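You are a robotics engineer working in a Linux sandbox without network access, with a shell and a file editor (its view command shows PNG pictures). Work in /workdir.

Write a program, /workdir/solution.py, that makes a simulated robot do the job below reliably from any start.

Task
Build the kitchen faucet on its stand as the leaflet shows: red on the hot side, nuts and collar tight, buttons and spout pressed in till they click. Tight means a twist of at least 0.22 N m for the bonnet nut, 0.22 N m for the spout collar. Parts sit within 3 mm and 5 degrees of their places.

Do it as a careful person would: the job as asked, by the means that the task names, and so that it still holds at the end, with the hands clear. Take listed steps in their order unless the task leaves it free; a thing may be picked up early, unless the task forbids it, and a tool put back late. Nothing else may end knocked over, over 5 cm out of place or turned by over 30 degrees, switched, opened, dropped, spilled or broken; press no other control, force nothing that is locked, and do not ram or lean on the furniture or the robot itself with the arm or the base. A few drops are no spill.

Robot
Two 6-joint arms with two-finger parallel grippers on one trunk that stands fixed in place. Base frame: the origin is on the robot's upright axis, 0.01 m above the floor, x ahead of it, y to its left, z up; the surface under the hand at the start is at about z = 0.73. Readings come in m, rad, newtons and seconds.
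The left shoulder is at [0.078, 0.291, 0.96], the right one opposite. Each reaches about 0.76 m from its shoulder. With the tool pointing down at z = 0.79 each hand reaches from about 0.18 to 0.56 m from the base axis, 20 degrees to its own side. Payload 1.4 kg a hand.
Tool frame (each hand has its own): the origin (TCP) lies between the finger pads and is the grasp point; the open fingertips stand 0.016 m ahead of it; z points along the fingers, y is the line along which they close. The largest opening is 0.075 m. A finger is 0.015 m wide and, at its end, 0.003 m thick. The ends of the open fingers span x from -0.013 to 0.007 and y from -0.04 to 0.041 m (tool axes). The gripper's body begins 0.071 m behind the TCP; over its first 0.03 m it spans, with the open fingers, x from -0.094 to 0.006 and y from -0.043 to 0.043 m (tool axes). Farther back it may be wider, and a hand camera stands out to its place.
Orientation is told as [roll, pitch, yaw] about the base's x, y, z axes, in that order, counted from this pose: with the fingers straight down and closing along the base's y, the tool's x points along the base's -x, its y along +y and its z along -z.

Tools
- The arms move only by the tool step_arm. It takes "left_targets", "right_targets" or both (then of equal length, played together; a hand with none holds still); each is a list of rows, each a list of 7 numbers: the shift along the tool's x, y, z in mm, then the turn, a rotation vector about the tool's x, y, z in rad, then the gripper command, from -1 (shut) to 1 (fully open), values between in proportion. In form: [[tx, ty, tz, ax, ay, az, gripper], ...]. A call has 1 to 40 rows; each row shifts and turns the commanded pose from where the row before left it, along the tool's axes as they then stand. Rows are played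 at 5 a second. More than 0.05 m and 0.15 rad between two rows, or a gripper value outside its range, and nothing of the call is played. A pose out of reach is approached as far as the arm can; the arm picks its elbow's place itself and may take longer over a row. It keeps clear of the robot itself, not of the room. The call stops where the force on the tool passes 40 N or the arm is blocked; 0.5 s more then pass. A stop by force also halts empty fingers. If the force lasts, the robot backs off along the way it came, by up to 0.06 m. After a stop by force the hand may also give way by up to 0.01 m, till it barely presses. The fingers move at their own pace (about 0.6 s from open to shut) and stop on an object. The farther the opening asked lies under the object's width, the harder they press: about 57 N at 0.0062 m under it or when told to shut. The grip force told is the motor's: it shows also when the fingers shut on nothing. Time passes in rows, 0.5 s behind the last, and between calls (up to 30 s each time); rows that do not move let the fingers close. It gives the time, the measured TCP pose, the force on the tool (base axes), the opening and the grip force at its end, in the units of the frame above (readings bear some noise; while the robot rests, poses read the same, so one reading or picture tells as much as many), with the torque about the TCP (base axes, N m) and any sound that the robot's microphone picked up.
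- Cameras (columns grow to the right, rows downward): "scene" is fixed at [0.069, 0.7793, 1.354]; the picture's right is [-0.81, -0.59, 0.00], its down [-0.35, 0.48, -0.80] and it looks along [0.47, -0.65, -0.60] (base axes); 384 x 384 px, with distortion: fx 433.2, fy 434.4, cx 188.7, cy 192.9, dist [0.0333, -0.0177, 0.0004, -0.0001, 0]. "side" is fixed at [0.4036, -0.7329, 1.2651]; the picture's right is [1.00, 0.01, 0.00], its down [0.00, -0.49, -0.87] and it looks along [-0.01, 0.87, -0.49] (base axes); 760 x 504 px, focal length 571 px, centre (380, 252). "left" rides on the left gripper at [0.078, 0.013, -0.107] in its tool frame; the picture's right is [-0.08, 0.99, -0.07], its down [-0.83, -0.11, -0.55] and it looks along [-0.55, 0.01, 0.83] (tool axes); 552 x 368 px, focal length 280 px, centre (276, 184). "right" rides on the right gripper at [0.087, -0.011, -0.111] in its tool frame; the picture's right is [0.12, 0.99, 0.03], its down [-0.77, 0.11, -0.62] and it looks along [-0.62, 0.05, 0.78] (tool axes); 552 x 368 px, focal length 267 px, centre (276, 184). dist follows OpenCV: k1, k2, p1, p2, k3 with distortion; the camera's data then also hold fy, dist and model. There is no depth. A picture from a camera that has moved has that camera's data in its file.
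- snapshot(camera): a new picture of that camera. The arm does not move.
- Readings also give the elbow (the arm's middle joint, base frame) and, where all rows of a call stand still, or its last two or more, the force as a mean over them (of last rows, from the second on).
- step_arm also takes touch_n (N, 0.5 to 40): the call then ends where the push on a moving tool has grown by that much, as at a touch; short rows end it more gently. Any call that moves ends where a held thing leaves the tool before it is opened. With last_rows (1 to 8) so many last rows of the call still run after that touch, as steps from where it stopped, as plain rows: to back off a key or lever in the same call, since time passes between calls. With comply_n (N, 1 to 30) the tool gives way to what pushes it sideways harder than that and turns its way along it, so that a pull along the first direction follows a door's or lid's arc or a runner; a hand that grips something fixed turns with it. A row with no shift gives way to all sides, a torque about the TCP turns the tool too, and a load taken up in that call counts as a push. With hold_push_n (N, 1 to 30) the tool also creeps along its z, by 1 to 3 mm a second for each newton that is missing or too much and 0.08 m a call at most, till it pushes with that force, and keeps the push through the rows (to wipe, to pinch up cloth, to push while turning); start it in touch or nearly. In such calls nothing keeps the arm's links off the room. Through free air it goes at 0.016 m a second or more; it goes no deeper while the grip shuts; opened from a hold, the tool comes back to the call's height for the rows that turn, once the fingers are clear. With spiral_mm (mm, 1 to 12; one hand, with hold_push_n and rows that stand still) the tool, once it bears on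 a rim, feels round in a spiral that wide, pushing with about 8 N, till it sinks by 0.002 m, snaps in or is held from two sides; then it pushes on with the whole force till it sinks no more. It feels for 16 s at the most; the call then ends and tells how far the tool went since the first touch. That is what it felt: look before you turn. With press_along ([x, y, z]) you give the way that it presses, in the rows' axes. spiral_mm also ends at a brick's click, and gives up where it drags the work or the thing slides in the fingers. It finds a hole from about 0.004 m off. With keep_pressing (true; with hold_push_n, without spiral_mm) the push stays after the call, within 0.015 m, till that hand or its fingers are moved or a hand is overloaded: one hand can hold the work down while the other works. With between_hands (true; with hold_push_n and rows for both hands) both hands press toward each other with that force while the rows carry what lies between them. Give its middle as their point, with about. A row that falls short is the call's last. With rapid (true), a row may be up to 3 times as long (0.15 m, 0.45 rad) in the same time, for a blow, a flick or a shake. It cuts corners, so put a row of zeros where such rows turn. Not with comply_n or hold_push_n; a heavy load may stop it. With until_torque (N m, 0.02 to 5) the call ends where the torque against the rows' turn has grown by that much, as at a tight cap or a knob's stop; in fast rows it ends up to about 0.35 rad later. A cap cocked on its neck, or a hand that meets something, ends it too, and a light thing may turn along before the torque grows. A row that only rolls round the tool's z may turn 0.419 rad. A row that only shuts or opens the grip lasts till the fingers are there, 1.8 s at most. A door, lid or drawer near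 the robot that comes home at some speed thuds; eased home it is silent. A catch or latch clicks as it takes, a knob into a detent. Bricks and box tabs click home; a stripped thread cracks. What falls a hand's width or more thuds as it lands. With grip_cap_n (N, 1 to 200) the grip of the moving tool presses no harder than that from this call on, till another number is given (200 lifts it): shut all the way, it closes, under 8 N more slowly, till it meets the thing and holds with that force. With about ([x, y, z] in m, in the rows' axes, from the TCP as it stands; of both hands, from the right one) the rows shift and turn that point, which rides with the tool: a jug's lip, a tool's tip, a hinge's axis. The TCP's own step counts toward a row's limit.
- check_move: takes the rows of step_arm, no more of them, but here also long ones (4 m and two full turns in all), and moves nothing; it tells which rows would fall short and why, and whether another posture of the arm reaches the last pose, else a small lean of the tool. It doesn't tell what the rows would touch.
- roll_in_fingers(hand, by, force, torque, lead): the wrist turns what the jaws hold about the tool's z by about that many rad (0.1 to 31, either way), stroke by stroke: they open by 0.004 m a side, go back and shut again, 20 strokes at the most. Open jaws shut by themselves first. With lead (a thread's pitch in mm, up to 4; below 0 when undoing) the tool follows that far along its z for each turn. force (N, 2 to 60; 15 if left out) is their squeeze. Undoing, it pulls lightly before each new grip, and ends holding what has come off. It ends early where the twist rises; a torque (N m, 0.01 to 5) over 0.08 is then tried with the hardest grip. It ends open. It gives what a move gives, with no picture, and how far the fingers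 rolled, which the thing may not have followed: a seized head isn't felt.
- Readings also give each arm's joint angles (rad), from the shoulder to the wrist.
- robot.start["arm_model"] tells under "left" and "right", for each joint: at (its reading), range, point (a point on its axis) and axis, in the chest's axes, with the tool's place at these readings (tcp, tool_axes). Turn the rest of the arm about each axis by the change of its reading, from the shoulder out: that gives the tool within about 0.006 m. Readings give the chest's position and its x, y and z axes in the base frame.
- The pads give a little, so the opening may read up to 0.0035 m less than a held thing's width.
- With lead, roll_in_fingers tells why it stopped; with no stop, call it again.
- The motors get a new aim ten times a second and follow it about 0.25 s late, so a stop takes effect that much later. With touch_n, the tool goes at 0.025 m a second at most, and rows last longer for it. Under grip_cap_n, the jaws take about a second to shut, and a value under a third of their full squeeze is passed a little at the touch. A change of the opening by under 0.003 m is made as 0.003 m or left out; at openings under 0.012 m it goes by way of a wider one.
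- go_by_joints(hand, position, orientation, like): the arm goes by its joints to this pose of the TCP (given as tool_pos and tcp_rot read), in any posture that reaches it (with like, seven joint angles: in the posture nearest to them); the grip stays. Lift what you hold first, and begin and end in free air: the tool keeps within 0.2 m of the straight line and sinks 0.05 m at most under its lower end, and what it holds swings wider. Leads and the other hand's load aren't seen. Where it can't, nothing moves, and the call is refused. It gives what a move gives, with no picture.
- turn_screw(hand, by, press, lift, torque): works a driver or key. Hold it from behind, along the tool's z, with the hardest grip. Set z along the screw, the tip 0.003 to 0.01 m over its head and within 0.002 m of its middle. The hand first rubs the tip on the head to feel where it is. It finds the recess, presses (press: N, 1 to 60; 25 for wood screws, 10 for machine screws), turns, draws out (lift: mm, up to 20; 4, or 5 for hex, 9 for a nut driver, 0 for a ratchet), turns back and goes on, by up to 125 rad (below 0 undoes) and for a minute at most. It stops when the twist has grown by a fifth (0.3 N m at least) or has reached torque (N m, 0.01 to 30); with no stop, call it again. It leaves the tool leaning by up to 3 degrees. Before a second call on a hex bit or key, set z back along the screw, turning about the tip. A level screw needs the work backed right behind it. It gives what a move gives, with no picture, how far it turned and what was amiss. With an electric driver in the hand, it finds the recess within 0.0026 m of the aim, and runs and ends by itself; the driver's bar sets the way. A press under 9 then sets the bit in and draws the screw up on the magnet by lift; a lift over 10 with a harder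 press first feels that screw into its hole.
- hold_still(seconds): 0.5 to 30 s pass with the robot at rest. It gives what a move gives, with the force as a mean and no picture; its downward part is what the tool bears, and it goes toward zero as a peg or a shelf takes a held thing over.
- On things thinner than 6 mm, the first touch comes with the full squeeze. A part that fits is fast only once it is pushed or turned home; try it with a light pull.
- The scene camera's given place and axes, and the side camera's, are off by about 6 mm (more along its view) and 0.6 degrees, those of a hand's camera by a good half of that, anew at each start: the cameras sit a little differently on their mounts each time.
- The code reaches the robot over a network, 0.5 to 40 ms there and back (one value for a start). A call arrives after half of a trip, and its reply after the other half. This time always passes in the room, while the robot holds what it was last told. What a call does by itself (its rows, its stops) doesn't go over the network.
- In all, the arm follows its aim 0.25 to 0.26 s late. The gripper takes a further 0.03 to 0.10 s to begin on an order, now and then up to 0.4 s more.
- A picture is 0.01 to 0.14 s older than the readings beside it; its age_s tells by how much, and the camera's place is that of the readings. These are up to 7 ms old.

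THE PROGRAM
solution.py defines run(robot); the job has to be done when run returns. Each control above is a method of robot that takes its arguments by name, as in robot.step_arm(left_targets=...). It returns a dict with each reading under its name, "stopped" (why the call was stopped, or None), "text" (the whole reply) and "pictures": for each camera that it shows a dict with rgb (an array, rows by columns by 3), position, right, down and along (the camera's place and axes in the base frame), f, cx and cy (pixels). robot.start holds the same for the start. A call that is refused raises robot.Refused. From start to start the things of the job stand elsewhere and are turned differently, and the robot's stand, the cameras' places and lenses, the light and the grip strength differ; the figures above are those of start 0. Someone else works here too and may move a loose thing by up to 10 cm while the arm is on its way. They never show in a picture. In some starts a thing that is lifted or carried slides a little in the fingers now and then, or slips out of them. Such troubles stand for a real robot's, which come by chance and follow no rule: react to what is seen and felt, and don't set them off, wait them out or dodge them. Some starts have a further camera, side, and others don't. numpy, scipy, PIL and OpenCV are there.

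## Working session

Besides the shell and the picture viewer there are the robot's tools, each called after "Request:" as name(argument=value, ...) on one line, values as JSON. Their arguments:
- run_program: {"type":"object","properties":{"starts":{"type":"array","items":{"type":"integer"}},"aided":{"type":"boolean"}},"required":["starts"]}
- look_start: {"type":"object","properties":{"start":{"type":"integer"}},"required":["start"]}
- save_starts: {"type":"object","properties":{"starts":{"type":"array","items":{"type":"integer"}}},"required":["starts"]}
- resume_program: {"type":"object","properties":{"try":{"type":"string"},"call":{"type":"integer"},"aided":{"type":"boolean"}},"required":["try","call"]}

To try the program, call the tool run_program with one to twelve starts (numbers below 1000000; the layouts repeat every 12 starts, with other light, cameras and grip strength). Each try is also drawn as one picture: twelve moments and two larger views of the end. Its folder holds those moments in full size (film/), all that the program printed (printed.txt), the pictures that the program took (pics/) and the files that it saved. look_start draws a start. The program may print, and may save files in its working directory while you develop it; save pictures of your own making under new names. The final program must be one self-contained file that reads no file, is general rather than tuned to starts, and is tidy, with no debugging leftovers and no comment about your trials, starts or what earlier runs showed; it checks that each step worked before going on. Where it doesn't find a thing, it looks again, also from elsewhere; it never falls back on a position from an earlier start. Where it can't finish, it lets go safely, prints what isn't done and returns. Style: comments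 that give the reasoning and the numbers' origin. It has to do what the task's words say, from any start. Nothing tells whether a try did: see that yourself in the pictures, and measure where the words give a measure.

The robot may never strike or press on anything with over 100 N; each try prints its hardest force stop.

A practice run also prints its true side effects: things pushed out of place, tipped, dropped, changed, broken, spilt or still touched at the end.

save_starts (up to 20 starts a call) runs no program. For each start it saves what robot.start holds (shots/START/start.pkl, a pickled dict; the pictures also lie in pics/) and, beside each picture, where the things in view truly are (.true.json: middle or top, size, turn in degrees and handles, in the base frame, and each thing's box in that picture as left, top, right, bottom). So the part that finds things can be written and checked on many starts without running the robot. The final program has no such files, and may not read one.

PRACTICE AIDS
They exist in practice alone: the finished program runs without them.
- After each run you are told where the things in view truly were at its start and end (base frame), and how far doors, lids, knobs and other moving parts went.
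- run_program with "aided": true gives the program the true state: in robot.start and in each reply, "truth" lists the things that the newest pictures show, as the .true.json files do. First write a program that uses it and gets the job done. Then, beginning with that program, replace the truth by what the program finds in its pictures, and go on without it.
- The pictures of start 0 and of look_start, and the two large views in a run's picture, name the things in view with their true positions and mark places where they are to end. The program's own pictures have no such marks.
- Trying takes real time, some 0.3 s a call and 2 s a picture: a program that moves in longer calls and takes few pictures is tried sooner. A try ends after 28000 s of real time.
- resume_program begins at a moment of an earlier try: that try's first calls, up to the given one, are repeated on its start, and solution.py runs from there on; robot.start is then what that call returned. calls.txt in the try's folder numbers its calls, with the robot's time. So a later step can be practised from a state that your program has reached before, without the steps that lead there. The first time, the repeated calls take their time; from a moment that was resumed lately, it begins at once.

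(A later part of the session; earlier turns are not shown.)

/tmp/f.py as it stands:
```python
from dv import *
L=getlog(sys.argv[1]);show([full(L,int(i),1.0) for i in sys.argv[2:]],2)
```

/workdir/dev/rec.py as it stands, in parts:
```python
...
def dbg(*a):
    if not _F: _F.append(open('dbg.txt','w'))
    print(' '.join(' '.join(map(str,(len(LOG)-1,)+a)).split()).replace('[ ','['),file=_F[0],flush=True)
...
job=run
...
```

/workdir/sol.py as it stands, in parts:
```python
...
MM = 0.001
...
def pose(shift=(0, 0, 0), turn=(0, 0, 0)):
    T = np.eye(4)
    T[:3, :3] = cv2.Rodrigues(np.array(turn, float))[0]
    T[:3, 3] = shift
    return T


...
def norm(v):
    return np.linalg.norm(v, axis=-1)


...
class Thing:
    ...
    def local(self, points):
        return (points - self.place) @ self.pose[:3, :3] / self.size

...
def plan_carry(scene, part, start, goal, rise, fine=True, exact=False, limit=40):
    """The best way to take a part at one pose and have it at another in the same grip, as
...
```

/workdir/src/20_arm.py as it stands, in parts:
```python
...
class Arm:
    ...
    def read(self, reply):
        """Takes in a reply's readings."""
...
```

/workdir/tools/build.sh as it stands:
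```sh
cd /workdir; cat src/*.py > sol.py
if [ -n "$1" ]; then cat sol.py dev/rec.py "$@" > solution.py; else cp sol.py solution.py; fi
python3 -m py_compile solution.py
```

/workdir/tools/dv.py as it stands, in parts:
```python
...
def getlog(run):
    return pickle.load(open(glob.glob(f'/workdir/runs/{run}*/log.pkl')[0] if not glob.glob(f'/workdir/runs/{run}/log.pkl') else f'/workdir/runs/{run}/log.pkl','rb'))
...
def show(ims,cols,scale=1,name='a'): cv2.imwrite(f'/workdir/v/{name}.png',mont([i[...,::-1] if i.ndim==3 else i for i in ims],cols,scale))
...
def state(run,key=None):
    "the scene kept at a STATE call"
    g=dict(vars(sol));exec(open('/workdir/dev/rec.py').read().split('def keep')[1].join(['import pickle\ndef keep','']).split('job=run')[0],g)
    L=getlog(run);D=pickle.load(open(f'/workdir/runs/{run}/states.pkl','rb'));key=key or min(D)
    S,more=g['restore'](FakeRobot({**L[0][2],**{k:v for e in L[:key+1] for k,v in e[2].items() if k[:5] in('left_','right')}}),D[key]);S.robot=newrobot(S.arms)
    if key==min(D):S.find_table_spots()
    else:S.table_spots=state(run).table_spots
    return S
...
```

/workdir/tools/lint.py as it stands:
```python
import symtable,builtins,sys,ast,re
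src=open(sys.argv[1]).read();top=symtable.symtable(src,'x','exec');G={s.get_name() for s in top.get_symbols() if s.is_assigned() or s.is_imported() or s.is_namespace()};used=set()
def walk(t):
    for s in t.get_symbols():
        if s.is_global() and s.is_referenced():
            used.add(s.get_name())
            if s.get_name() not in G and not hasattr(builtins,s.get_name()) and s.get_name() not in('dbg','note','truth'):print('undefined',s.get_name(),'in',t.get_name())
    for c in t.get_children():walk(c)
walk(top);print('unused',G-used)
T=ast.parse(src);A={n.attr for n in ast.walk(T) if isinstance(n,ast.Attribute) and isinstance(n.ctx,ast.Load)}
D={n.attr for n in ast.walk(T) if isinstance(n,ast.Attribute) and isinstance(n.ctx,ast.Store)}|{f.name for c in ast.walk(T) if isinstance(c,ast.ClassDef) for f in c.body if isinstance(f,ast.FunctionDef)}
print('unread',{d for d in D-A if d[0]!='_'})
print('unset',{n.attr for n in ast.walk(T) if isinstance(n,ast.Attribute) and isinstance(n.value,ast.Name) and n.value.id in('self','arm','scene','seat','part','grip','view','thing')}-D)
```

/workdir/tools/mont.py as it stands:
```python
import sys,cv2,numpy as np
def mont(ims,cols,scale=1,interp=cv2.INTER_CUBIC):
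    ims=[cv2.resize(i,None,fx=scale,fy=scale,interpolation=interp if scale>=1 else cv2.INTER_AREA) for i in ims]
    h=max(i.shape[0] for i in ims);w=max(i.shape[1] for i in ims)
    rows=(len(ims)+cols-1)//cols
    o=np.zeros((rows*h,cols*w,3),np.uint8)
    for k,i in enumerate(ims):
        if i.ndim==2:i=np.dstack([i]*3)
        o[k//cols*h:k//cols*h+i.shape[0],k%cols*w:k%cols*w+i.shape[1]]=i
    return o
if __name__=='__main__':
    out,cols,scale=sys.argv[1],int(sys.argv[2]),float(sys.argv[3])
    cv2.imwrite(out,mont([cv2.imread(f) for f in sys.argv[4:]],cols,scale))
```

View /workdir/v/a.png

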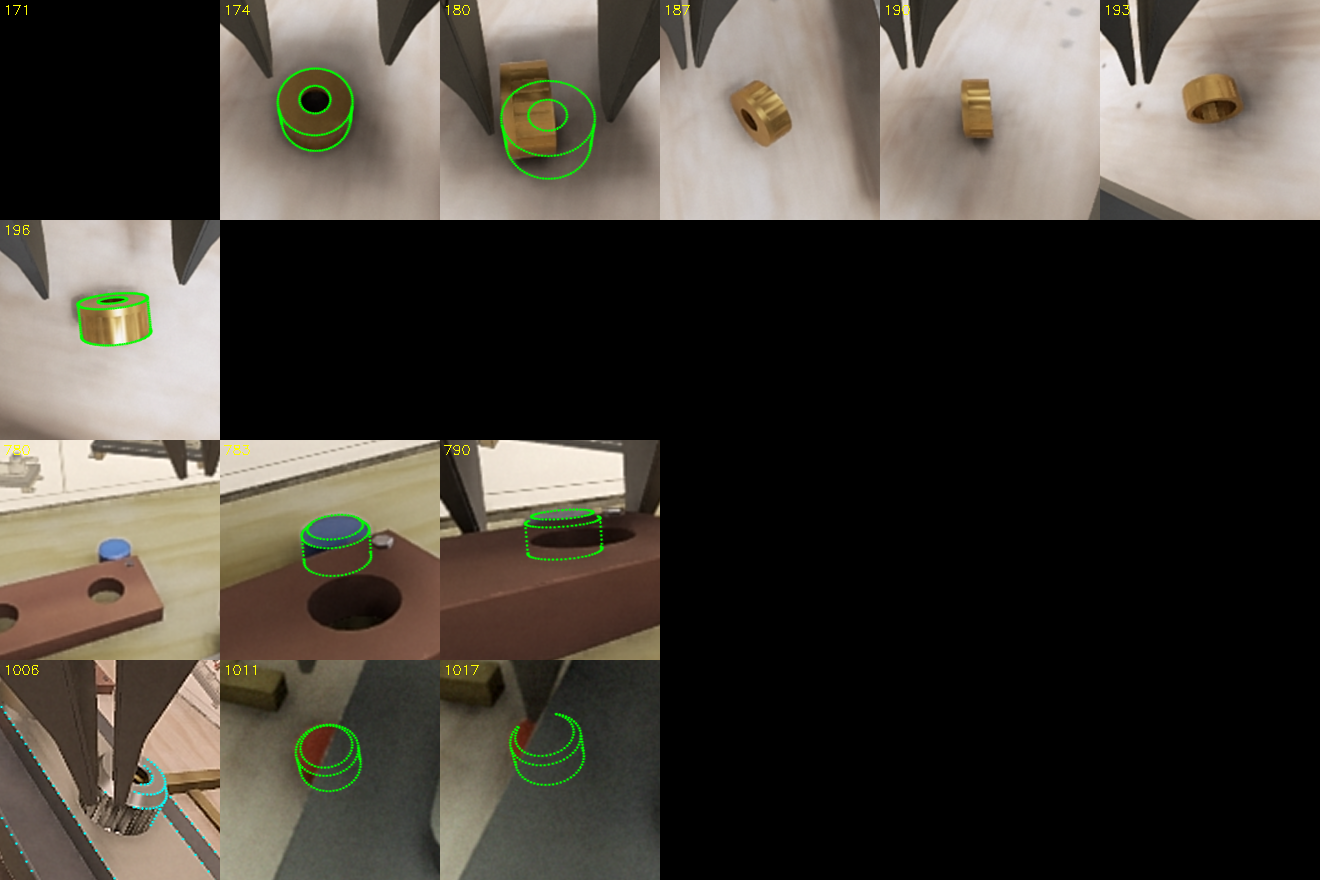

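```bash
cd /workdir && cat /tmp/sv.py; cat tools/expo.py; cat runs/038_start60/dbg.txt | cut -c1-170 | head -50; ./py /tmp/f.py 038_start60 42 46 50 54 58 60
```

```text
from dv import *
import time
sol.dbg=lambda*a:0
for run in sys.argv[1:]:
    t0=time.time();L=getlog(run);R=Replay(L);arms=[Arm(R,h) for h in('left','right')]
    S=Scene(arms,sweep(arms,0))
    for _ in range(2):S.find(S.views);S.adjust()
    T=alltruth(L);out=[]
    for t in S.things:
        if t.kind in('stand','strip'):continue
        c=[u for u in T if u.name==t.name];u=min(c,key=lambda u:norm(u.place-t.place))
        d=norm((u.place-t.place)[:2])*1000;y=np.degrees(wrap(yaw_of(u.pose)-yaw_of(t.pose),PERIODS.get(t.kind,1e-9)))
        if d>15 or abs(y)>8:out.append((str(t),round(d),round(y)))
    print(run,'missing',S.missing,out,round(time.time()-t0),flush=True)
from dv import *
R=[]
for f in glob.glob('shots/*/start.pkl'):
    d=pickle.load(open(f,'rb'));n=int(f.split('/')[1])
    for c in('left','right'):
        im=d['pictures'][c]['rgb'];R.append((round(float((im.min(axis=2)>248).mean()*100)),int(np.median(im)),n,c[0]))
print(len(R),'brightest',sorted(R)[::-1][:10]);print('darkest',sorted(R,key=lambda r:r[1])[:6])
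65 stand [np.float64(0.35), np.float64(0.44), np.float64(0.45), np.float64(0.27), np.float64(0.36), np.float64(0.35)] 0.5366719163569549
65 found bell 1.92 [407.2 -262.3 733.8]
65 found spout 1.75 [657.7 -257.6 735.8]
65 found lever 1.33 [389.1 -76.6 733.2]
65 found bell 1.28 [558.2 -76.8 734.7]
65 SEARCH [('strip', None), ('plate', None), ('cartridge', 'red'), ('cartridge', 'blue'), ('nut', None), ('collar', None), ('lever', None), ('button', 'red'), ('button', 
66 travel left ((0, 0), (0, 8), (8, 8)) 0 [30. 30.]
69 travel left ((0, 0), (0, 8), (8, 8)) 0 [30. 30.]
72 travel left ((0, 0), (0, 8), (8, 8)) 0 [30. 30.]
74 SEARCH [('strip', None), ('plate', None), ('cartridge', 'red'), ('cartridge', 'blue'), ('nut', None), ('collar', None), ('lever', None), ('button', 'red'), ('button', 
75 travel left ((0, 0), (0, 8), (8, 8)) 0 [30. 30.]
79 travel left ((0, 0), (0, 8), (8, 8)) 0 [30. 30.]
82 travel left ((0, 0), (0, 8), (8, 8)) 0 [30. 30.]
84 SEARCH [('strip', None), ('plate', None), ('cartridge', 'red'), ('cartridge', 'blue'), ('nut', None), ('collar', None), ('lever', None), ('button', 'red'), ('button', 
85 travel left ((0, 0), (0, 8), (8, 8)) 0 [30. 30.]
88 travel left ((0, 0), (0, 8), (8, 8)) 0 [30. 30.]
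91 travel left ((0, 0), (0, 8), (8, 8)) 0 [30. 30.]
93 SEARCH [('strip', None), ('plate', None), ('cartridge', 'red'), ('cartridge', 'blue'), ('nut', None), ('collar', None), ('lever', None), ('button', 'red'), ('button', 
94 travel left ((0, 0), (0, 8), (8, 8)) 0 [30. 30.]
98 travel left ((0, 0), (0, 8), (8, 8)) 0 [30. 30.]
101 travel left ((0, 0), (0, 8), (8, 8)) 0 [30. 30.]
103 SEARCH [('strip', None), ('plate', None), ('cartridge', 'red'), ('cartridge', 'blue'), ('nut', None), ('collar', None), ('lever', None), ('button', 'red'), ('button',
104 travel left ((0, 0), (0, 9), (9, 8)) 0 [30. 30.]
108 travel left ((0, 0), (0, 8), (8, 8)) 0 [30. 30.]
112 travel left ((0, 0), (0, 8), (8, 8)) 0 [30. 30.]
114 travel right ((0, 0), (0, 8), (8, 8)) 0 [30. 30.]
117 SEARCH [('strip', None), ('plate', None), ('cartridge', 'red'), ('cartridge', 'blue'), ('nut', None), ('collar', None), ('lever', None), ('button', 'red'), ('button',
118 travel right ((0, 0), (0, 8), (8, 8)) 0 [30. 30.]
121 travel left ((0, 0), (0, 8), (8, 8)) 0 [30. 30.]
125 travel left ((0, 0), (0, 8), (8, 8)) 0 [30. 30.]
128 travel left ((0, 0), (0, 8), (8, 8)) 0 [30. 30.]
130 labels -1 -1 [array([13., 11., 10.], dtype=float32), array([19., 17., 18.], dtype=float32), array([3., 3., 3.], dtype=float32), array([6., 6., 6.], dtype=float32)]
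130 STATE {'n': 0, 'hot': -1}
130 None
130 SEARCH [('plate', None), ('cartridge', 'red'), ('cartridge', 'blue'), ('nut', None), ('collar', None), ('lever', None), ('button', 'red'), ('button', 'blue')] [400. 0
131 travel left ((0, 0), (0, 8), (8, 8)) 0 [30. 30.]
135 travel left ((0, 0), (0, 8), (8, 8)) 0 [30. 30.]
138 travel left ((0, 0), (0, 8), (8, 8)) 0 [30. 30.]
140 SEARCH [('plate', None), ('cartridge', 'red'), ('cartridge', 'blue'), ('nut', None), ('collar', None), ('lever', None), ('button', 'red'), ('button', 'blue')] [396.6 
141 travel left ((0, 0), (0, 8), (8, 8)) 0 [30. 30.]
145 travel left ((0, 0), (0, 8), (8, 8)) 0 [30. 30.]
148 travel left ((0, 0), (0, 8), (8, 8)) 0 [30. 30.]
150 found red cartridge 1.10 [328.9 430.2 728.7]
150 SEARCH [('plate', None), ('cartridge', 'blue'), ('nut', None), ('collar', None), ('lever', None), ('button', 'red'), ('button', 'blue')] [540. 160.]
151 travel left ((0, 0), (0, 8), (8, 8)) 0 [30. 30.]
154 travel left ((0, 0), (0, 8), (8, 8)) 0 [30. 30.]
157 travel left ((0, 0), (0, 8), (8, 8)) 0 [30. 30.]
159 SEARCH [('plate', None), ('cartridge', 'blue'), ('nut', None), ('collar', None), ('lever', None), ('button', 'red'), ('button', 'blue')] [540.4 492.5]
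160 travel left ((0, 0), (0, 8), (8, 8)) 0 [30. 30.]
163 travel left ((0, 0), (0, 8), (8, 8)) 0 [30. 30.]
```

View /workdir/v/a.png

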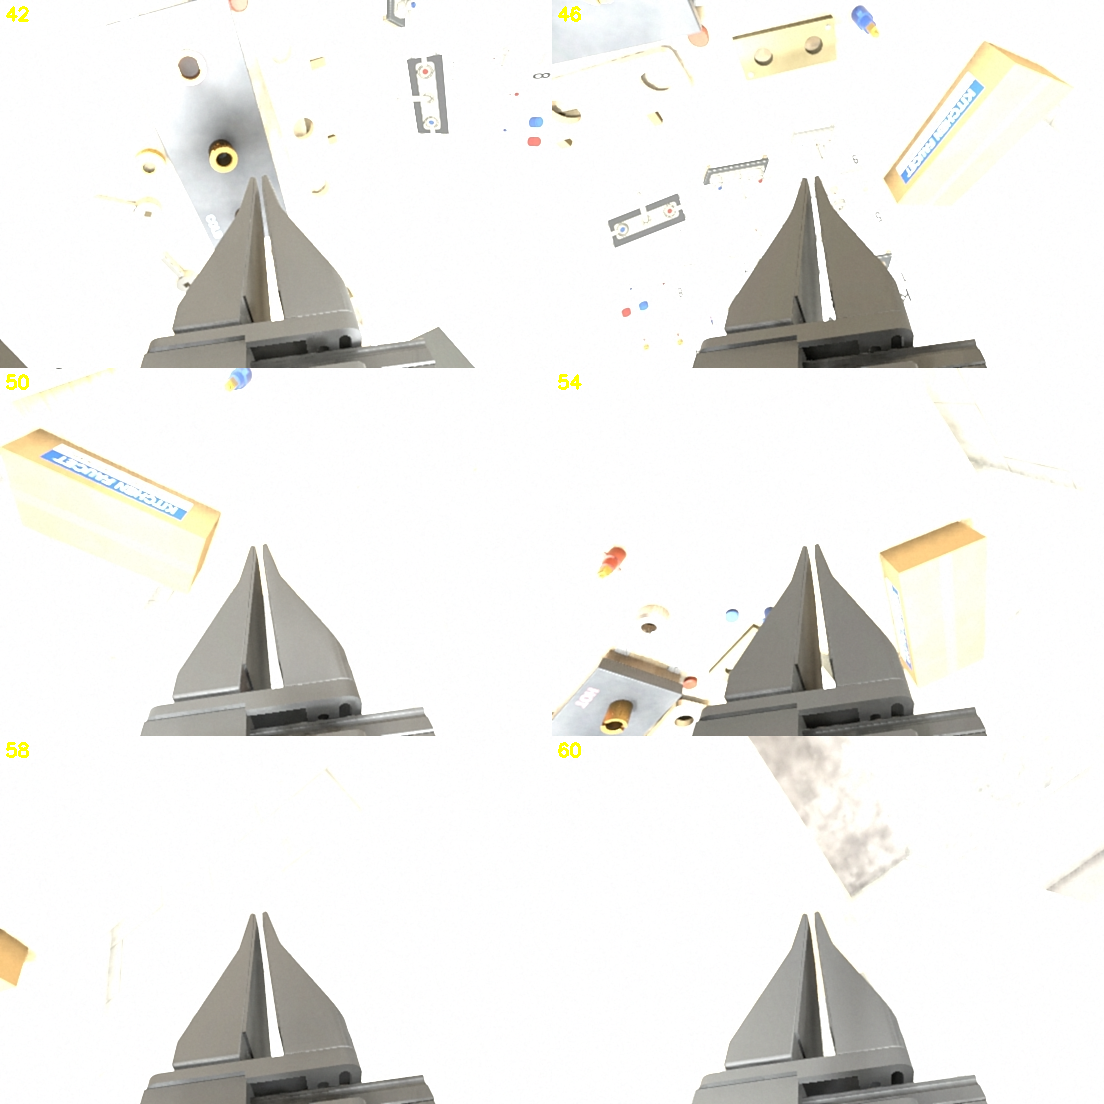

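```bash
cd /workdir && cat > /tmp/sl.py <<'E'
from dv import *
import os
n=0
for run in sys.argv[1:]:
    if not os.path.exists(f'/workdir/runs/{run}/log.pkl'):continue
    n+=1
    txt=open(f'/workdir/runs/{run}/dbg.txt').read()
    if 'left the tool' not in txt:continue
    L=getlog(run)
    for i,e in enumerate(L):
        if 'left the tool' in str(e[2].get('stopped')):
            k=e[3].get('load');s=e[3]['side'];p=np.array(e[2][s+'_tool_pos']);t=None
            for f in L[i+1:i+60]:
                if f[0]=='snapshot':
                    c=[t for t in f[2].get('truth') or [] if t['name'].endswith(k or 'x')]
                    if c:t=min(c,key=lambda t:norm(t['centre']-p));break
            print(run,i,k,e[3]['by'],'row',e[2]['stopped'][15:18],'of',len(e[3]['aims']),'tool',(p*1000).round(),'->',t and (t['centre'],t['tilt']))
print(n)
E
timeout 550 ./py /tmp/sl.py $(ls runs | grep "^0\(3[1-9]\|4[0-36-9]\)")
```

```text
042_start97 288 nut follow row 6 ( of 25 tool [621. 384. 844.] -> ([0.663, 0.39, 0.743], 0)
042_start97 425 nut follow row 5 ( of 29 tool [514. 322. 891.] -> ([0.506, 0.322, 0.743], 0)
043_start98 620 bell follow row 8 ( of 23 tool [ 492. -162.  914.] -> ([0.514, -0.177, 0.764], 94)
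046_start107 548 bell follow row 6 ( of 30 tool [ 475. -212.  856.] -> ([0.506, -0.228, 0.75], 0)
046_start107 628 lever follow row 6 ( of 9 tool [620.  96. 777.] -> ([0.606, 0.091, 0.741], 0)
047_start115 420 collar follow row 7 ( of 19 tool [358. 199. 845.] -> ([0.367, 0.197, 0.743], 0)
049_start118 353 nut follow row 25  of 30 tool [412. 359. 799.] -> ([0.367, 0.42, 0.741], 180)
60
```

```bash
cd /workdir && python3 tools/final.py && python3 tools/lint.py final.py; cp final.py solution.py && python3 -m py_compile solution.py && md5sum solution.py && grep -n "print(" solution.py && grep -n -i "open(\|pickle\|truth\|dbg\|trial\|earlier" solution.py
```

```text
unused {'run'}
unread set()
unset set()
1080a2c9cd6892dc47d1159dae407078  solution.py
283:                print(f"Heard: {reply['heard']}.")
2588:                    print(f"The {self.part} is tight at {arm.twist:.2f} N m.")
2626:        print(f"Looking again, since {trouble}.")
2803:            print(f"Trying again, since {trouble}.")
2824:        print(f"Stopped, since {trouble}. Not fitted: {left}.")
2829:        print("The faucet is built.")
900:    mesh = 0.6  # px by which the edges move from one trial to the next
903:    trials = np.array(list(product(*[np.arange(-n, n + 1) * mesh / max(size, 1e-9) for size in sizes
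905:    trials = trials[norm(trials) < 3]
907:    at = (trials @ J[some].T / PROFILE_STEP).round().astype(int)
913:    score = merit[some, at + far].mean(axis=1) * (1 - 0.012 * norm(trials) ** 2)
914:    return root @ trials[score.argmax()]
2298:    def reopen(self):
2819:                seat.reopen()
```

Request:
run_program(starts=[129,130,131,133,134], aided=false)

```text
start 129: the program ran to its end; ended at 1746 s after 968 calls; force stops 0; side effects: none; picture: runs/050_start129/film.png
truly, at the start (base frame, m): deck plate middle [0.568, 0.212, 0.755], turned -68.0 degrees; hot cartridge middle [0.351, 0.159, 0.766], turned -27.0 degrees; trim bell middle [0.668, -0.101, 0.753], turned -179.0 degrees; faucet lever middle [0.355, -0.13, 0.745], turned 175.0 degrees; cold cartridge middle [0.512, 0.357, 0.766], turned 135.0 degrees; trim bell middle [0.505, -0.02, 0.753], turned 15.0 degrees; faucet lever middle [0.293, 0.062, 0.745], turned 148.0 degrees; bonnet nut middle [0.657, 0.495, 0.746], turned 137.0 degrees; hot button middle [0.359, 0.283, 0.743], turned -88.0 degrees; bonnet nut middle [0.287, 0.276, 0.746], turned -135.0 degrees; cold button middle [0.439, 0.441, 0.743], turned -74.0 degrees; spout collar middle [0.384, 0.38, 0.75], turned -108.0 degrees; gooseneck spout middle [0.621, -0.147, 0.824], turned -171.0 degrees
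truly, at the end (base frame, m): deck plate middle [0.448, 0.198, 0.783], turned -81.0 degrees; hot cartridge middle [0.434, 0.293, 0.811], turned -82.0 degrees; trim bell middle [0.463, 0.104, 0.804], turned -110.0 degrees; faucet lever middle [0.468, 0.081, 0.828], turned -81.0 degrees; cold cartridge middle [0.464, 0.105, 0.811], turned 99.0 degrees; trim bell middle [0.433, 0.293, 0.804], turned 53.0 degrees; faucet lever middle [0.43, 0.317, 0.828], turned 98.0 degrees; bonnet nut middle [0.464, 0.104, 0.801], turned 65.0 degrees; hot button middle [0.434, 0.293, 0.841], turned -63.0 degrees; bonnet nut middle [0.434, 0.293, 0.801], turned -132.0 degrees; cold button middle [0.464, 0.105, 0.841], turned -110.0 degrees; spout collar middle [0.449, 0.199, 0.801], turned 128.0 degrees; gooseneck spout middle [0.399, 0.191, 0.872], turned -82.0 degrees
The nut is tight at 0.84 N m.
The nut is tight at 0.50 N m.
The collar is tight at 0.95 N m.
Trying again, since the bell is not where it was.
Heard: snap.
Heard: snap.
Heard: snap.
The faucet is built.

start 130: the program ran to its end; ended at 1801 s after 936 calls; force stops 1, the hardest at 40 N; side effects: none; picture: runs/050_start130/film.png
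truly, at the start (base frame, m): deck plate middle [0.626, 0.062, 0.75], turned -87.0 degrees; hot cartridge middle [0.388, 0.062, 0.761], turned 49.0 degrees; trim bell middle [0.466, -0.175, 0.748], turned -134.0 degrees; faucet lever middle [0.337, -0.09, 0.74], turned 119.0 degrees; cold cartridge middle [0.613, 0.445, 0.761], turned 157.0 degrees; trim bell middle [0.568, -0.417, 0.748], turned 80.0 degrees; faucet lever middle [0.322, -0.231, 0.74], turned -171.0 degrees; bonnet nut middle [0.521, 0.344, 0.741], turned -127.0 degrees; hot button middle [0.574, 0.145, 0.737], turned 8.0 degrees; bonnet nut middle [0.714, 0.395, 0.741], turned -109.0 degrees; cold button middle [0.364, 0.206, 0.737], turned 79.0 degrees; spout collar middle [0.508, 0.492, 0.744], turned -73.0 degrees; gooseneck spout middle [0.518, -0.299, 0.819], turned 167.0 degrees
truly, at the end (base frame, m): deck plate middle [0.488, 0.086, 0.778], turned -103.0 degrees; hot cartridge middle [0.511, 0.179, 0.807], turned 76.0 degrees; trim bell middle [0.51, 0.179, 0.799], turned -96.0 degrees; faucet lever middle [0.517, 0.203, 0.823], turned 76.0 degrees; cold cartridge middle [0.467, -0.009, 0.807], turned 75.0 degrees; trim bell middle [0.466, -0.01, 0.799], turned 128.0 degrees; faucet lever middle [0.461, -0.033, 0.823], turned -105.0 degrees; bonnet nut middle [0.467, -0.01, 0.797], turned 122.0 degrees; hot button middle [0.511, 0.179, 0.837], turned 26.0 degrees; bonnet nut middle [0.511, 0.179, 0.797], turned 134.0 degrees; cold button middle [0.467, -0.009, 0.837], turned 35.0 degrees; spout collar middle [0.489, 0.085, 0.796], turned 123.0 degrees; gooseneck spout middle [0.439, 0.096, 0.868], turned -103.0 degrees
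The nut is tight at 0.78 N m.
Heard: thud.
Trying again, since stopped in row 10 (left hand): the held thing left the tool; the commanded pose is now the measured one.
The nut is tight at 0.87 N m.
The collar is tight at 0.91 N m.
Heard: snap.
Heard: snap.
Heard: snap.
The faucet is built.

start 131: the program ran to its end; ended at 1760 s after 960 calls; force stops 0; side effects: none; picture: runs/050_start131/film.png
truly, at the start (base frame, m): deck plate middle [0.593, 0.295, 0.751], turned -97.0 degrees; hot cartridge middle [0.532, 0.381, 0.763], turned -81.0 degrees; trim bell middle [0.356, -0.093, 0.75], turned -153.0 degrees; faucet lever middle [0.356, -0.002, 0.741], turned -149.0 degrees; cold cartridge middle [0.304, 0.286, 0.763], turned -144.0 degrees; trim bell middle [0.481, -0.211, 0.75], turned -178.0 degrees; faucet lever middle [0.605, 0.091, 0.741], turned -147.0 degrees; bonnet nut middle [0.467, 0.632, 0.742], turned 49.0 degrees; hot button middle [0.354, 0.387, 0.739], turned 9.0 degrees; bonnet nut middle [0.483, 0.546, 0.742], turned 44.0 degrees; cold button middle [0.635, 0.53, 0.739], turned 125.0 degrees; spout collar middle [0.431, 0.487, 0.746], turned -3.0 degrees; gooseneck spout middle [0.61, -0.094, 0.822], turned -176.0 degrees
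truly, at the end (base frame, m): deck plate middle [0.467, 0.262, 0.78], turned -86.0 degrees; hot cartridge middle [0.461, 0.361, 0.809], turned -87.0 degrees; trim bell middle [0.462, 0.362, 0.802], turned -97.0 degrees; faucet lever middle [0.477, 0.141, 0.826], turned -86.0 degrees; cold cartridge middle [0.475, 0.165, 0.809], turned -87.0 degrees; trim bell middle [0.475, 0.166, 0.802], turned -160.0 degrees; faucet lever middle [0.46, 0.386, 0.826], turned 93.0 degrees; bonnet nut middle [0.461, 0.361, 0.799], turned -43.0 degrees; hot button middle [0.461, 0.361, 0.84], turned -78.0 degrees; bonnet nut middle [0.476, 0.165, 0.799], turned -64.0 degrees; cold button middle [0.475, 0.165, 0.84], turned -5.0 degrees; spout collar middle [0.468, 0.263, 0.798], turned -116.0 degrees; gooseneck spout middle [0.417, 0.26, 0.872], turned -86.0 degrees
The nut is tight at 0.47 N m.
The nut is tight at 0.73 N m.
Trying again, since the collar is not where it was.
The collar is tight at 0.98 N m.
Heard: snap.
Heard: snap.
Heard: snap.
The faucet is built.

start 133: the program ran to its end; ended at 443 s after 181 calls; force stops 0; side effects: none; picture: runs/050_start133/film.png
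truly, at the start (base frame, m): deck plate middle [0.61, 0.042, 0.752], turned -86.0 degrees; hot cartridge middle [0.429, 0.201, 0.765], turned -2.0 degrees; trim bell middle [0.409, 0.427, 0.751], turned 92.0 degrees; faucet lever middle [0.658, -0.171, 0.742], turned -84.0 degrees; cold cartridge middle [0.384, 0.284, 0.765], turned -174.0 degrees; trim bell middle [0.438, -0.297, 0.751], turned 77.0 degrees; faucet lever middle [0.35, 0.061, 0.742], turned 110.0 degrees; bonnet nut middle [0.697, 0.403, 0.743], turned 101.0 degrees; hot button middle [0.474, 0.266, 0.74], turned 54.0 degrees; bonnet nut middle [0.5, 0.319, 0.743], turned 116.0 degrees; cold button middle [0.447, 0.291, 0.74], turned -150.0 degrees; spout collar middle [0.39, -0.174, 0.747], turned -42.0 degrees; gooseneck spout middle [0.571, -0.304, 0.825], turned 175.0 degrees
truly, at the end (base frame, m): deck plate middle [0.489, 0.071, 0.782], turned -95.0 degrees; hot cartridge middle [0.429, 0.201, 0.765], turned -2.0 degrees; trim bell middle [0.409, 0.427, 0.751], turned 92.0 degrees; faucet lever middle [0.658, -0.171, 0.742], turned -84.0 degrees; cold cartridge middle [0.384, 0.284, 0.765], turned -174.0 degrees; trim bell middle [0.438, -0.297, 0.751], turned 77.0 degrees; faucet lever middle [0.35, 0.061, 0.742], turned 110.0 degrees; bonnet nut middle [0.697, 0.403, 0.743], turned 101.0 degrees; hot button middle [0.474, 0.266, 0.74], turned 54.0 degrees; bonnet nut middle [0.5, 0.319, 0.743], turned 116.0 degrees; cold button middle [0.447, 0.291, 0.74], turned -150.0 degrees; spout collar middle [0.39, -0.174, 0.747], turned -42.0 degrees; gooseneck spout middle [0.571, -0.304, 0.825], turned 175.0 degrees
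Trying again, since the red cartridge is turned another way.
Trying again, since no hand can take the red cartridge where it is.
Trying again, since no hand can take the red cartridge where it is.
Trying again, since no hand can take the red cartridge where it is.
Trying again, since no hand can take the red cartridge where it is.
Trying again, since no hand can take the red cartridge where it is.
Trying again, since no hand can take the red cartridge where it is.
Stopped, since no hand can take the red cartridge where it is. Not fitted: red cartridge, blue cartridge, nut, nut, collar, bell, bell, lever, lever, red button, blue button, spout.

start 134: the program ran to its end; ended at 1701 s after 895 calls; force stops 0; side effects: none; picture: runs/050_start134/film.png
truly, at the start (base frame, m): deck plate middle [0.565, 0.183, 0.757], turned -97.0 degrees; hot cartridge middle [0.387, 0.553, 0.768], turned 133.0 degrees; trim bell middle [0.497, -0.162, 0.755], turned -3.0 degrees; faucet lever middle [0.333, 0.168, 0.747], turned -34.0 degrees; cold cartridge middle [0.475, 0.51, 0.768], turned -83.0 degrees; trim bell middle [0.464, -0.018, 0.755], turned -14.0 degrees; faucet lever middle [0.723, -0.144, 0.747], turned -44.0 degrees; bonnet nut middle [0.227, 0.193, 0.748], turned 27.0 degrees; hot button middle [0.5, 0.36, 0.745], turned 147.0 degrees; bonnet nut middle [0.405, 0.403, 0.748], turned -30.0 degrees; cold button middle [0.581, 0.462, 0.745], turned -129.0 degrees; spout collar middle [0.304, 0.454, 0.752], turned 69.0 degrees; gooseneck spout middle [0.594, -0.168, 0.826], turned -175.0 degrees
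truly, at the end (base frame, m): deck plate middle [0.446, 0.188, 0.785], turned 95.0 degrees; hot cartridge middle [0.438, 0.284, 0.814], turned 94.0 degrees; trim bell middle [0.455, 0.093, 0.806], turned 42.0 degrees; faucet lever middle [0.436, 0.308, 0.83], turned 94.0 degrees; cold cartridge middle [0.455, 0.094, 0.814], turned -86.0 degrees; trim bell middle [0.437, 0.284, 0.806], turned 16.0 degrees; faucet lever middle [0.457, 0.07, 0.83], turned -85.0 degrees; bonnet nut middle [0.455, 0.093, 0.804], turned -127.0 degrees; hot button middle [0.438, 0.284, 0.843], turned 153.0 degrees; bonnet nut middle [0.438, 0.284, 0.804], turned -155.0 degrees; cold button middle [0.455, 0.094, 0.843], turned -123.0 degrees; spout collar middle [0.447, 0.189, 0.803], turned -62.0 degrees; gooseneck spout middle [0.396, 0.184, 0.874], turned -85.0 degrees
The nut is tight at 0.78 N m.
The nut is tight at 0.60 N m.
The collar is tight at 0.41 N m.
Trying again, since the bell is not where it was.
Heard: snap.
Heard: snap.
Heard: snap.
The faucet is built.
```

```bash
cd /workdir; ls runs/050_start133/pics | tail -8; cat > dev/m11.py <<'E'
MOST_FAILURES=3
def main(robot):
    global install
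    inst=install
    def install(seat):
        if seat.name==('cartridge','blue'): raise KeyboardInterrupt
        inst(seat)
    job(robot)
E
tools/build.sh dev/m11.py; cp "runs/050_start133/pics/$(ls runs/050_start133/pics | grep png | tail -1)" v/a.png
```

```text
164_left.json
164_left.png
168_left.json
168_left.png
174_left.json
174_left.png
181_left.json
181_left.png
```

View /workdir/v/a.png

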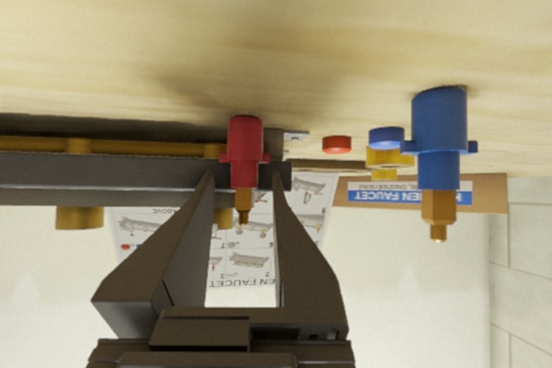

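Request:
run_program(starts=[133], aided=true)

```text
start 133: the program ran to its end; ended at 445 s after 223 calls; force stops 0; side effects: none; picture: runs/051_start133/film.png
truly, at the start (base frame, m): deck plate middle [0.61, 0.042, 0.752], turned -86.0 degrees; hot cartridge middle [0.429, 0.201, 0.765], turned -2.0 degrees; trim bell middle [0.409, 0.427, 0.751], turned 92.0 degrees; faucet lever middle [0.658, -0.171, 0.742], turned -84.0 degrees; cold cartridge middle [0.384, 0.284, 0.765], turned -174.0 degrees; trim bell middle [0.438, -0.297, 0.751], turned 77.0 degrees; faucet lever middle [0.35, 0.061, 0.742], turned 110.0 degrees; bonnet nut middle [0.697, 0.403, 0.743], turned 101.0 degrees; hot button middle [0.474, 0.266, 0.74], turned 54.0 degrees; bonnet nut middle [0.5, 0.319, 0.743], turned 116.0 degrees; cold button middle [0.447, 0.291, 0.74], turned -150.0 degrees; spout collar middle [0.39, -0.174, 0.747], turned -42.0 degrees; gooseneck spout middle [0.571, -0.304, 0.825], turned 175.0 degrees
truly, at the end (base frame, m): deck plate middle [0.487, 0.071, 0.782], turned -95.0 degrees; hot cartridge middle [0.497, 0.171, 0.813], turned -94.0 degrees; trim bell middle [0.409, 0.427, 0.751], turned 92.0 degrees; faucet lever middle [0.658, -0.171, 0.742], turned -84.0 degrees; cold cartridge middle [0.384, 0.284, 0.765], turned -174.0 degrees; trim bell middle [0.438, -0.297, 0.751], turned 77.0 degrees; faucet lever middle [0.35, 0.061, 0.742], turned 110.0 degrees; bonnet nut middle [0.697, 0.403, 0.743], turned 101.0 degrees; hot button middle [0.474, 0.266, 0.74], turned 54.0 degrees; bonnet nut middle [0.5, 0.319, 0.743], turned 116.0 degrees; cold button middle [0.447, 0.291, 0.74], turned -150.0 degrees; spout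 collar middle [0.39, -0.174, 0.747], turned -42.0 degrees; gooseneck spout middle [0.571, -0.304, 0.825], turned 175.0 degrees; leaflet middle [0.801, 0.136, 0.858], turned -98.0 degrees
Trying again, since the red cartridge has slipped.
Trying again, since the red cartridge is turned another way.
                                      ^^^^^^^^^^^^^^^^^^^^^^^
KeyboardInterrupt
```

```bash
cd /workdir; cut -c1-150 runs/051_start133/dbg.txt | grep -v "feel\|  look\|travel" | tail -50
```

```text
133 RELAY [508. 408.] left 50 1.4 2.3
136 loose red cartridge 0.41 [5.5 -2.3 -1. 0.3 -6.2 -42.6]
143 loose red cartridge 0.46 [-0.7 -0.7 0.1 -6.1 3.4 -88.9]
143 pick miss [0.8 1.4 -0.1 -6.4 6.7 -86.6]
145 loose red cartridge 0.44 [1. -1.2 0.1 4.6 -2.4 -50.6]
145 pick miss [0.6 0.3 0.6 -2.8 -1.4 -70.6]
147 loose red cartridge 0.46 [-0.3 1. -0.8 4.4 0.6 -62.7]
147 pick miss [0.6 2.7 -0.2 1.3 -4.7 -72.6]
149 loose red cartridge 0.41 [0.7 1.4 0.6 -7. 1.6 131.1]
149 pick miss [-0.1 -1.2 1.1 -18.1 -3.9 115.7]
150 width 0.0134 0.014312027474515236
151 lift [0. 0. 20.] [-0.2 0.6 19.2]
152 held 0.46 [1. 0.1 -1.8 -13.5 17.4 -7.7]
158 PART red cartridge 2.3 ('left', 5)
161 loose red cartridge 0.53 [0.6 3.7 -2.3 4.3 -15.5 204.1]
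167 loose red cartridge 0.50 [0.3 0.2 0.4 1.4 4.1 30.7]
167 pick miss [0.9 -0.1 1.5 1.1 -1.1 31.7]
168 width 0.0184 0.014312027474515236
169 lift [0. 0. 20.] [-1.1 -0.4 19.2]
170 held 0.43 [0. -0.7 1.1 6. -16.6 66. ]
171 TROUBLE the red cartridge has slipped
178 PART red cartridge 2.3 ('left', 5)
181 loose red cartridge 0.49 [0. -2.1 -1.9 -20.7 -5.4 2771.7]
181 TROUBLE the red cartridge is turned another way
184 PART red cartridge 2.4 ('left', 5)
187 loose red cartridge 0.53 [-0.3 -1.3 0.6 -1.7 0.6 -16.3]
193 loose red cartridge 0.55 [0.7 1.2 1.3 2.1 -6.2 -14.1]
193 pick miss [1.3 1.2 1.2 5. -8. -14.7]
194 width 0.0134 0.014312027474515236
195 lift [0. 0. 20.] [-0.8 -0.3 18.6]
196 held 0.58 [-0.7 -0.8 0.6 0.9 -13.2 -4.2]
198 look 0.50 0.62 h 38.6 [2.4 -4.8] [-5 -5 -10]
200 look 0.52 0.61 h 31.7 [-0.1 -3.1] [1 -1 -3]
202 look 0.51 0.62 h 26.7 [0.6 -0.6] [12 -15 0]
204 look 0.49 0.62 h 28.9 [-2.2 0.2] [19 2 -5]
206 look 0.49 0.61 h 28.7 [-2. 0.4] [13 0 -12]
208 look 0.45 0.60 h 21.1 [-0.3 1.1] [24 -7 -13]
208 DIP 24.0 -2.9 0.5 ('T', 497, 172, 69, -93.0, 1)
211 look 0.51 0.62 h 8.7 [0.2 1.1] [21 -21 -34]
211 PRESS 24 8.7 ('T', 497, 171, 56, -93.0, 1)
213 look 0.48 0.61 h 8.8 [0.2 0.9] [20 0 -15]
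213 SWING -179.1 ('T', 497, 171, 56, -94.0, 0)
216 look 0.54 0.63 h -0.0 [0.1 1.1] [17 -2 -8]
216 PRESS 28 -0.0 ('T', 497, 171, 48, -94.0, 0)
223 SIDE 0.52 [-0. -0.3 2. -33.2 31.6 3131.6] ('T', 497, 171, 48, -94.0, 0)
223 HOME [-0.8 0.7 -0. -1.1 0.2 3133.7]
223 STATE {'n': 2, 'hot': 1}
223 None
223 Traceback (most recent call last): File "solution.py", line 2927, in run try: main(Rec(robot)) ~~~~^^^^^^^^^^^^ File "solution.py", line 2937, in 
223 real s 473
```

```bash
cd /workdir && tail -42 runs/050_start133/calls.txt | awk '{printf "%s:%s:%s ",$1,$2,substr($4,1,4)}'; echo; ls runs/050_start133/pics | grep png | tail -12 | tr '\n' ' '; cat src/50_fit.py | sed -n 130,260p; grep -n "PART\|RELAY\|found red c" runs/051_start133/dbg.txt; cat > /tmp/m.py <<'E'
from dv import *
import os
run=sys.argv[1];F=sorted([f for f in os.listdir(f'runs/{run}/pics') if f.endswith('png')],key=lambda f:int(f.split('_')[0]))
F=[f for f in F if int(sys.argv[2])<=int(f.split('_')[0])<=int(sys.argv[3])];ims=[]
for f in F:
    im=np.ascontiguousarray(cv2.imread(f'runs/{run}/pics/{f}')[::-1,::-1,::-1]);cv2.putText(im,f,(5,360),0,.6,(255,0,0),2);ims.append(im)
show(ims,3,0.75)
E
./py /tmp/m.py 050_start133 155 181
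```

```text
140:303.8:step 141:303.9:snap 142:306.8:step 143:308.5:step 144:310.5:step 145:312.2:step 146:314.0:step 147:314.0:snap 148:316.4:step 149:318.2:step 150:319.9:step 151:321.7:step 152:323.4:step 153:323.4:snap 154:324.9:step 155:325.9:step 156:328.4:step 157:340.8:step 158:341.7:step 159:344.3:step 160:357.2:step 161:358.1:step 162:360.7:step 163:373.2:step 164:374.0:step 165:376.3:step 166:388.4:step 167:389.1:step 168:391.5:step 169:403.2:step 170:403.9:step 171:406.3:step 172:417.6:step 173:418.4:step 174:420.7:step 175:432.2:step 176:433.0:step 177:435.3:step 178:436.1:go_b 179:440.6:step 180:441.4:go_b 181:443.4:step 
138_left.png 140_left.png 144_left.png 146_left.png 148_left.png 150_left.png 153_left.png 161_left.png 164_left.png 168_left.png 174_left.png 181_left.png     def pulls(self, world, pixels, normals):
        """How far (px) each edge moves with the thing's shift, turn and growth."""
        view, lever = self.view, world - self.thing.place
        depth = (world - view.eye) @ view.pose[:3, 2]
        pull = np.c_[normals * view.f, -(normals * (pixels - view.centre)).sum(axis=1)]
        pull = pull @ view.pose[:3, :3].T / depth[:, None]
        return np.c_[pull, np.cross(lever, pull), (lever * pull).sum(axis=1)]

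    def equations(self, reach):
        """Normal equations for the thing's shift, turn and growth."""
        if not len(self):
            return np.zeros((7, 7)), np.zeros(7)
        outline = self.outline()
        offset, merit = self.peaks(*outline[1:], reach)
        J, weight = self.pulls(*outline), (merit / (0.7 * reach)) ** 2
        return J.T @ (J * weight[:, None]), J.T @ (offset * weight)


PROFILE_STEP = 0.6  # px


def spread(sideways, height, lean, yaw):
    """The covariance of a pose that may well be off by so many mm and degrees."""
    return np.diag(np.r_[np.array([sideways, sideways, height]) * MM,
                         np.radians([lean, lean, yaw])] ** 2)


def search(sightings, covariance):
    """The step, from a grid over all likely ones, that lays most edges on slopes."""
    sightings = [(s, s.outline()) for s in sightings if len(s) > 5]
    if not sightings:
        return np.zeros(6)
    root = np.linalg.cholesky(covariance)
    J = np.vstack([s.pulls(*outline)[:, :6] for s, outline in sightings]) @ root
    sizes, ways = np.linalg.svd(J / np.sqrt(len(J)), full_matrices=False)[1:]
    mesh = 0.6  # px by which the edges move from one trial to the next
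    while np.prod(2 * np.floor(2.6 * sizes / mesh) + 1) > 4000:
        mesh *= 1.1
    trials = np.array(list(product(*[np.arange(-n, n + 1) * mesh / max(size, 1e-9) for size in sizes
                                     for n in [int(2.6 * size / mesh)]]))) @ ways
    trials = trials[norm(trials) < 3]
    some = np.arange(0, len(J), 1 + len(J) // 700)
    at = (trials @ J[some].T / PROFILE_STEP).round().astype(int)
    far = np.abs(at).max() + 2
    across, lined_up = np.concatenate(
        [s.profiles(*outline[1:], np.arange(-far, far + 1) * PROFILE_STEP)
         for s, outline in sightings], axis=1)
    merit = ndimage.gaussian_filter1d(across / (across + 2 * EDGE_CONTRAST) * lined_up, mesh)
    score = merit[some, at + far].mean(axis=1) * (1 - 0.012 * norm(trials) ** 2)
    return root @ trials[score.argmax()]


def merit_of(sightings, reach=1.0):
    return np.concatenate([s.merit(reach) for s in sightings] + [np.zeros(5)]).mean()


def likeliest(ways, views, others):
    """Of many poses of a thing, the one whose edges lie nearest to those in the views."""
    return max(ways, key=lambda way: merit_of([Sighting(way, view, others) for view in views], 2))


def likeliest_about(ways, views, others, far):
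    """Like likeliest, but each pose is also tried up to so far aside."""
    shifts = np.array(list(product(*[np.arange(-far, far, 1.5 * MM)] * 2, [0])))
    fields, found = [cv2.GaussianBlur(edge_field(view.tones), (0, 0), 1.3) for view in views], []
    for way in ways:
        scores = [np.zeros((len(shifts), 5))]
        for view, field in zip(views, fields):
            world, _, normals = (each[::2] for each in Sighting(way, view, others).outline())
            column, row = normals.T
            scores.append((view.sample(field, world[:, None] + shifts)
                           * np.c_[row ** 2 - column ** 2, 2 * row * column]).sum(axis=2))
        score = np.hstack(scores).mean(axis=1)
        found.append((score.max(), way.at(pose(shifts[score.argmax()]) @ way.pose)))
    return max(found, key=FIRST)[1]


def fit(thing, views, covariance, others=()):
    """Moves a thing onto its edges in the views; returns the merit of the fit."""
    expected, prior = thing.pose, inv(covariance)
    thing.pose = moved(expected, search([Sighting(thing, v, others) for v in views], covariance))
    sightings = [Sighting(thing, view, others) for view in views]
    for reach in (2, 1.5, 1, 1, 0.8):
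        H, g = prior.copy(), prior @ gap(thing.pose, expected)
        for sighting in sightings:
            dH, dg = sighting.equations(reach)
            H, g = H + dH[:6, :6], g + dg[:6]
        thing.pose = moved(thing.pose, np.linalg.solve(H, g))
    return merit_of(sightings)


LUGS = np.array(list(product((-13.5, -12, 12, 13.5), (-1.5, 0, 1.5), (20, 21.5, 23)))) * MM


def lugs_show(cartridge, view, others):
    """From -1 to 1: whether its colour is seen where its lugs stand out from its outline."""
    eye = cartridge.local(view.eye)
    outside = np.abs(unit((LUGS - eye)[:, :2]) @ [eye[1], -eye[0]]) > 10.7 * MM
    points = apply(cartridge.pose, LUGS * cartridge.size)
    seen = outside & view.sees(points, others)
    neck = max(view.hues(cartridge.point(0, 0, 30)[None], cartridge.colour)[0], 0.15)
    return np.mean(seen * (2 * np.clip(view.hues(points, cartridge.colour) / neck, 0, 1) - 1))


def fit_loose(thing, views, covariance, others):
    """Like fit. A cartridge looks much the same at any turn, so all turns are tried, and the
    lugs' colour has a say."""
    merit = fit(thing, views, covariance, others)
    if thing.kind != "cartridge" or merit < 0.25:
        return merit
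    fits = []
    for turn in np.arange(12) * np.pi / 12:
        turned = thing.at(thing.pose @ spin(2, turn))
        merit = fit(turned, views, spread(0.7, 0.7, 0.2, 4), others)
        colour = np.mean([lugs_show(turned, view, others) for view in views])
        fits.append((merit + 0.06 * colour + 0.01 * (turn == 0), merit, turned.pose))
    merit, thing.pose = max(fits, key=FIRST)[1:]
    return merit


def carried(lever):
    """Takes a shift and turn at one point to those at a point that far from it."""
    K = np.eye(6)
    K[:3, 3:] = -np.cross(np.eye(3), lever)
    return K


16:65 found red cartridge 1.20 [432.8 200.2 742.8]
22:65 PART plate 47.1 ('left', 45)
23:65 RELAY [494. 118.8] left 20 5.3 8.9
32:82 PART plate 8.9 ('left', 10)
64:133 PART red cartridge 9.3 ('left', 25)
65:133 RELAY [508. 408.] left 50 1.4 2.3
80:158 PART red cartridge 2.3 ('left', 5)
91:178 PART red cartridge 2.3 ('left', 5)
95:184 PART red cartridge 2.4 ('left', 5)
```

View /workdir/v/a.png

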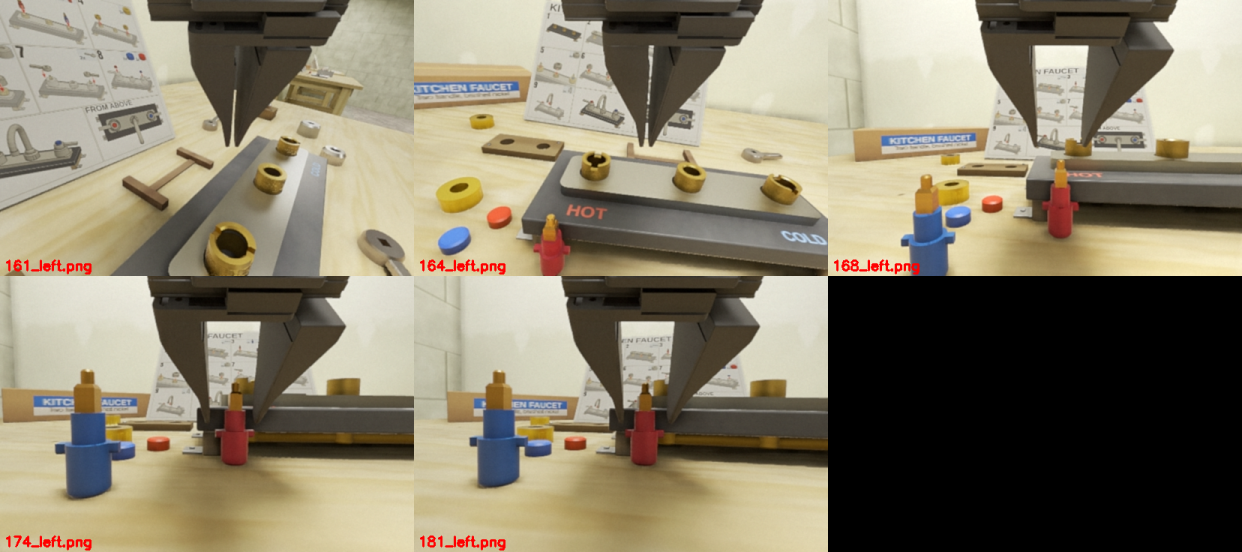

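```bash
cd /workdir && cat > /tmp/c1.py <<'E'
from dv import *
S=state('051_start133',133);sol.dbg=lambda*a:0
for a in S.arms:a.jaws=1
p=[t for t in S.things if t.name==('cartridge','red')][0];P=p.pose.copy();print(S.stand.local(p.place)*1000)
for d in(-2,0,2,4,6,8):
    p.pose=pose(S.stand.pose[:3,0]*d*MM)@P
    c,a,g=plan_carry(S,p,p.pose,None,0,False);print(d,round(c,1),g and round(np.degrees(g.tilt)))
E
./py /tmp/c1.py
```

```text
[-69.8 125.3   0. ]
-2 0.5 45
0 1.4 50
2 2.9 55
4 5.2 55
6 8.4 55
8 inf None
```

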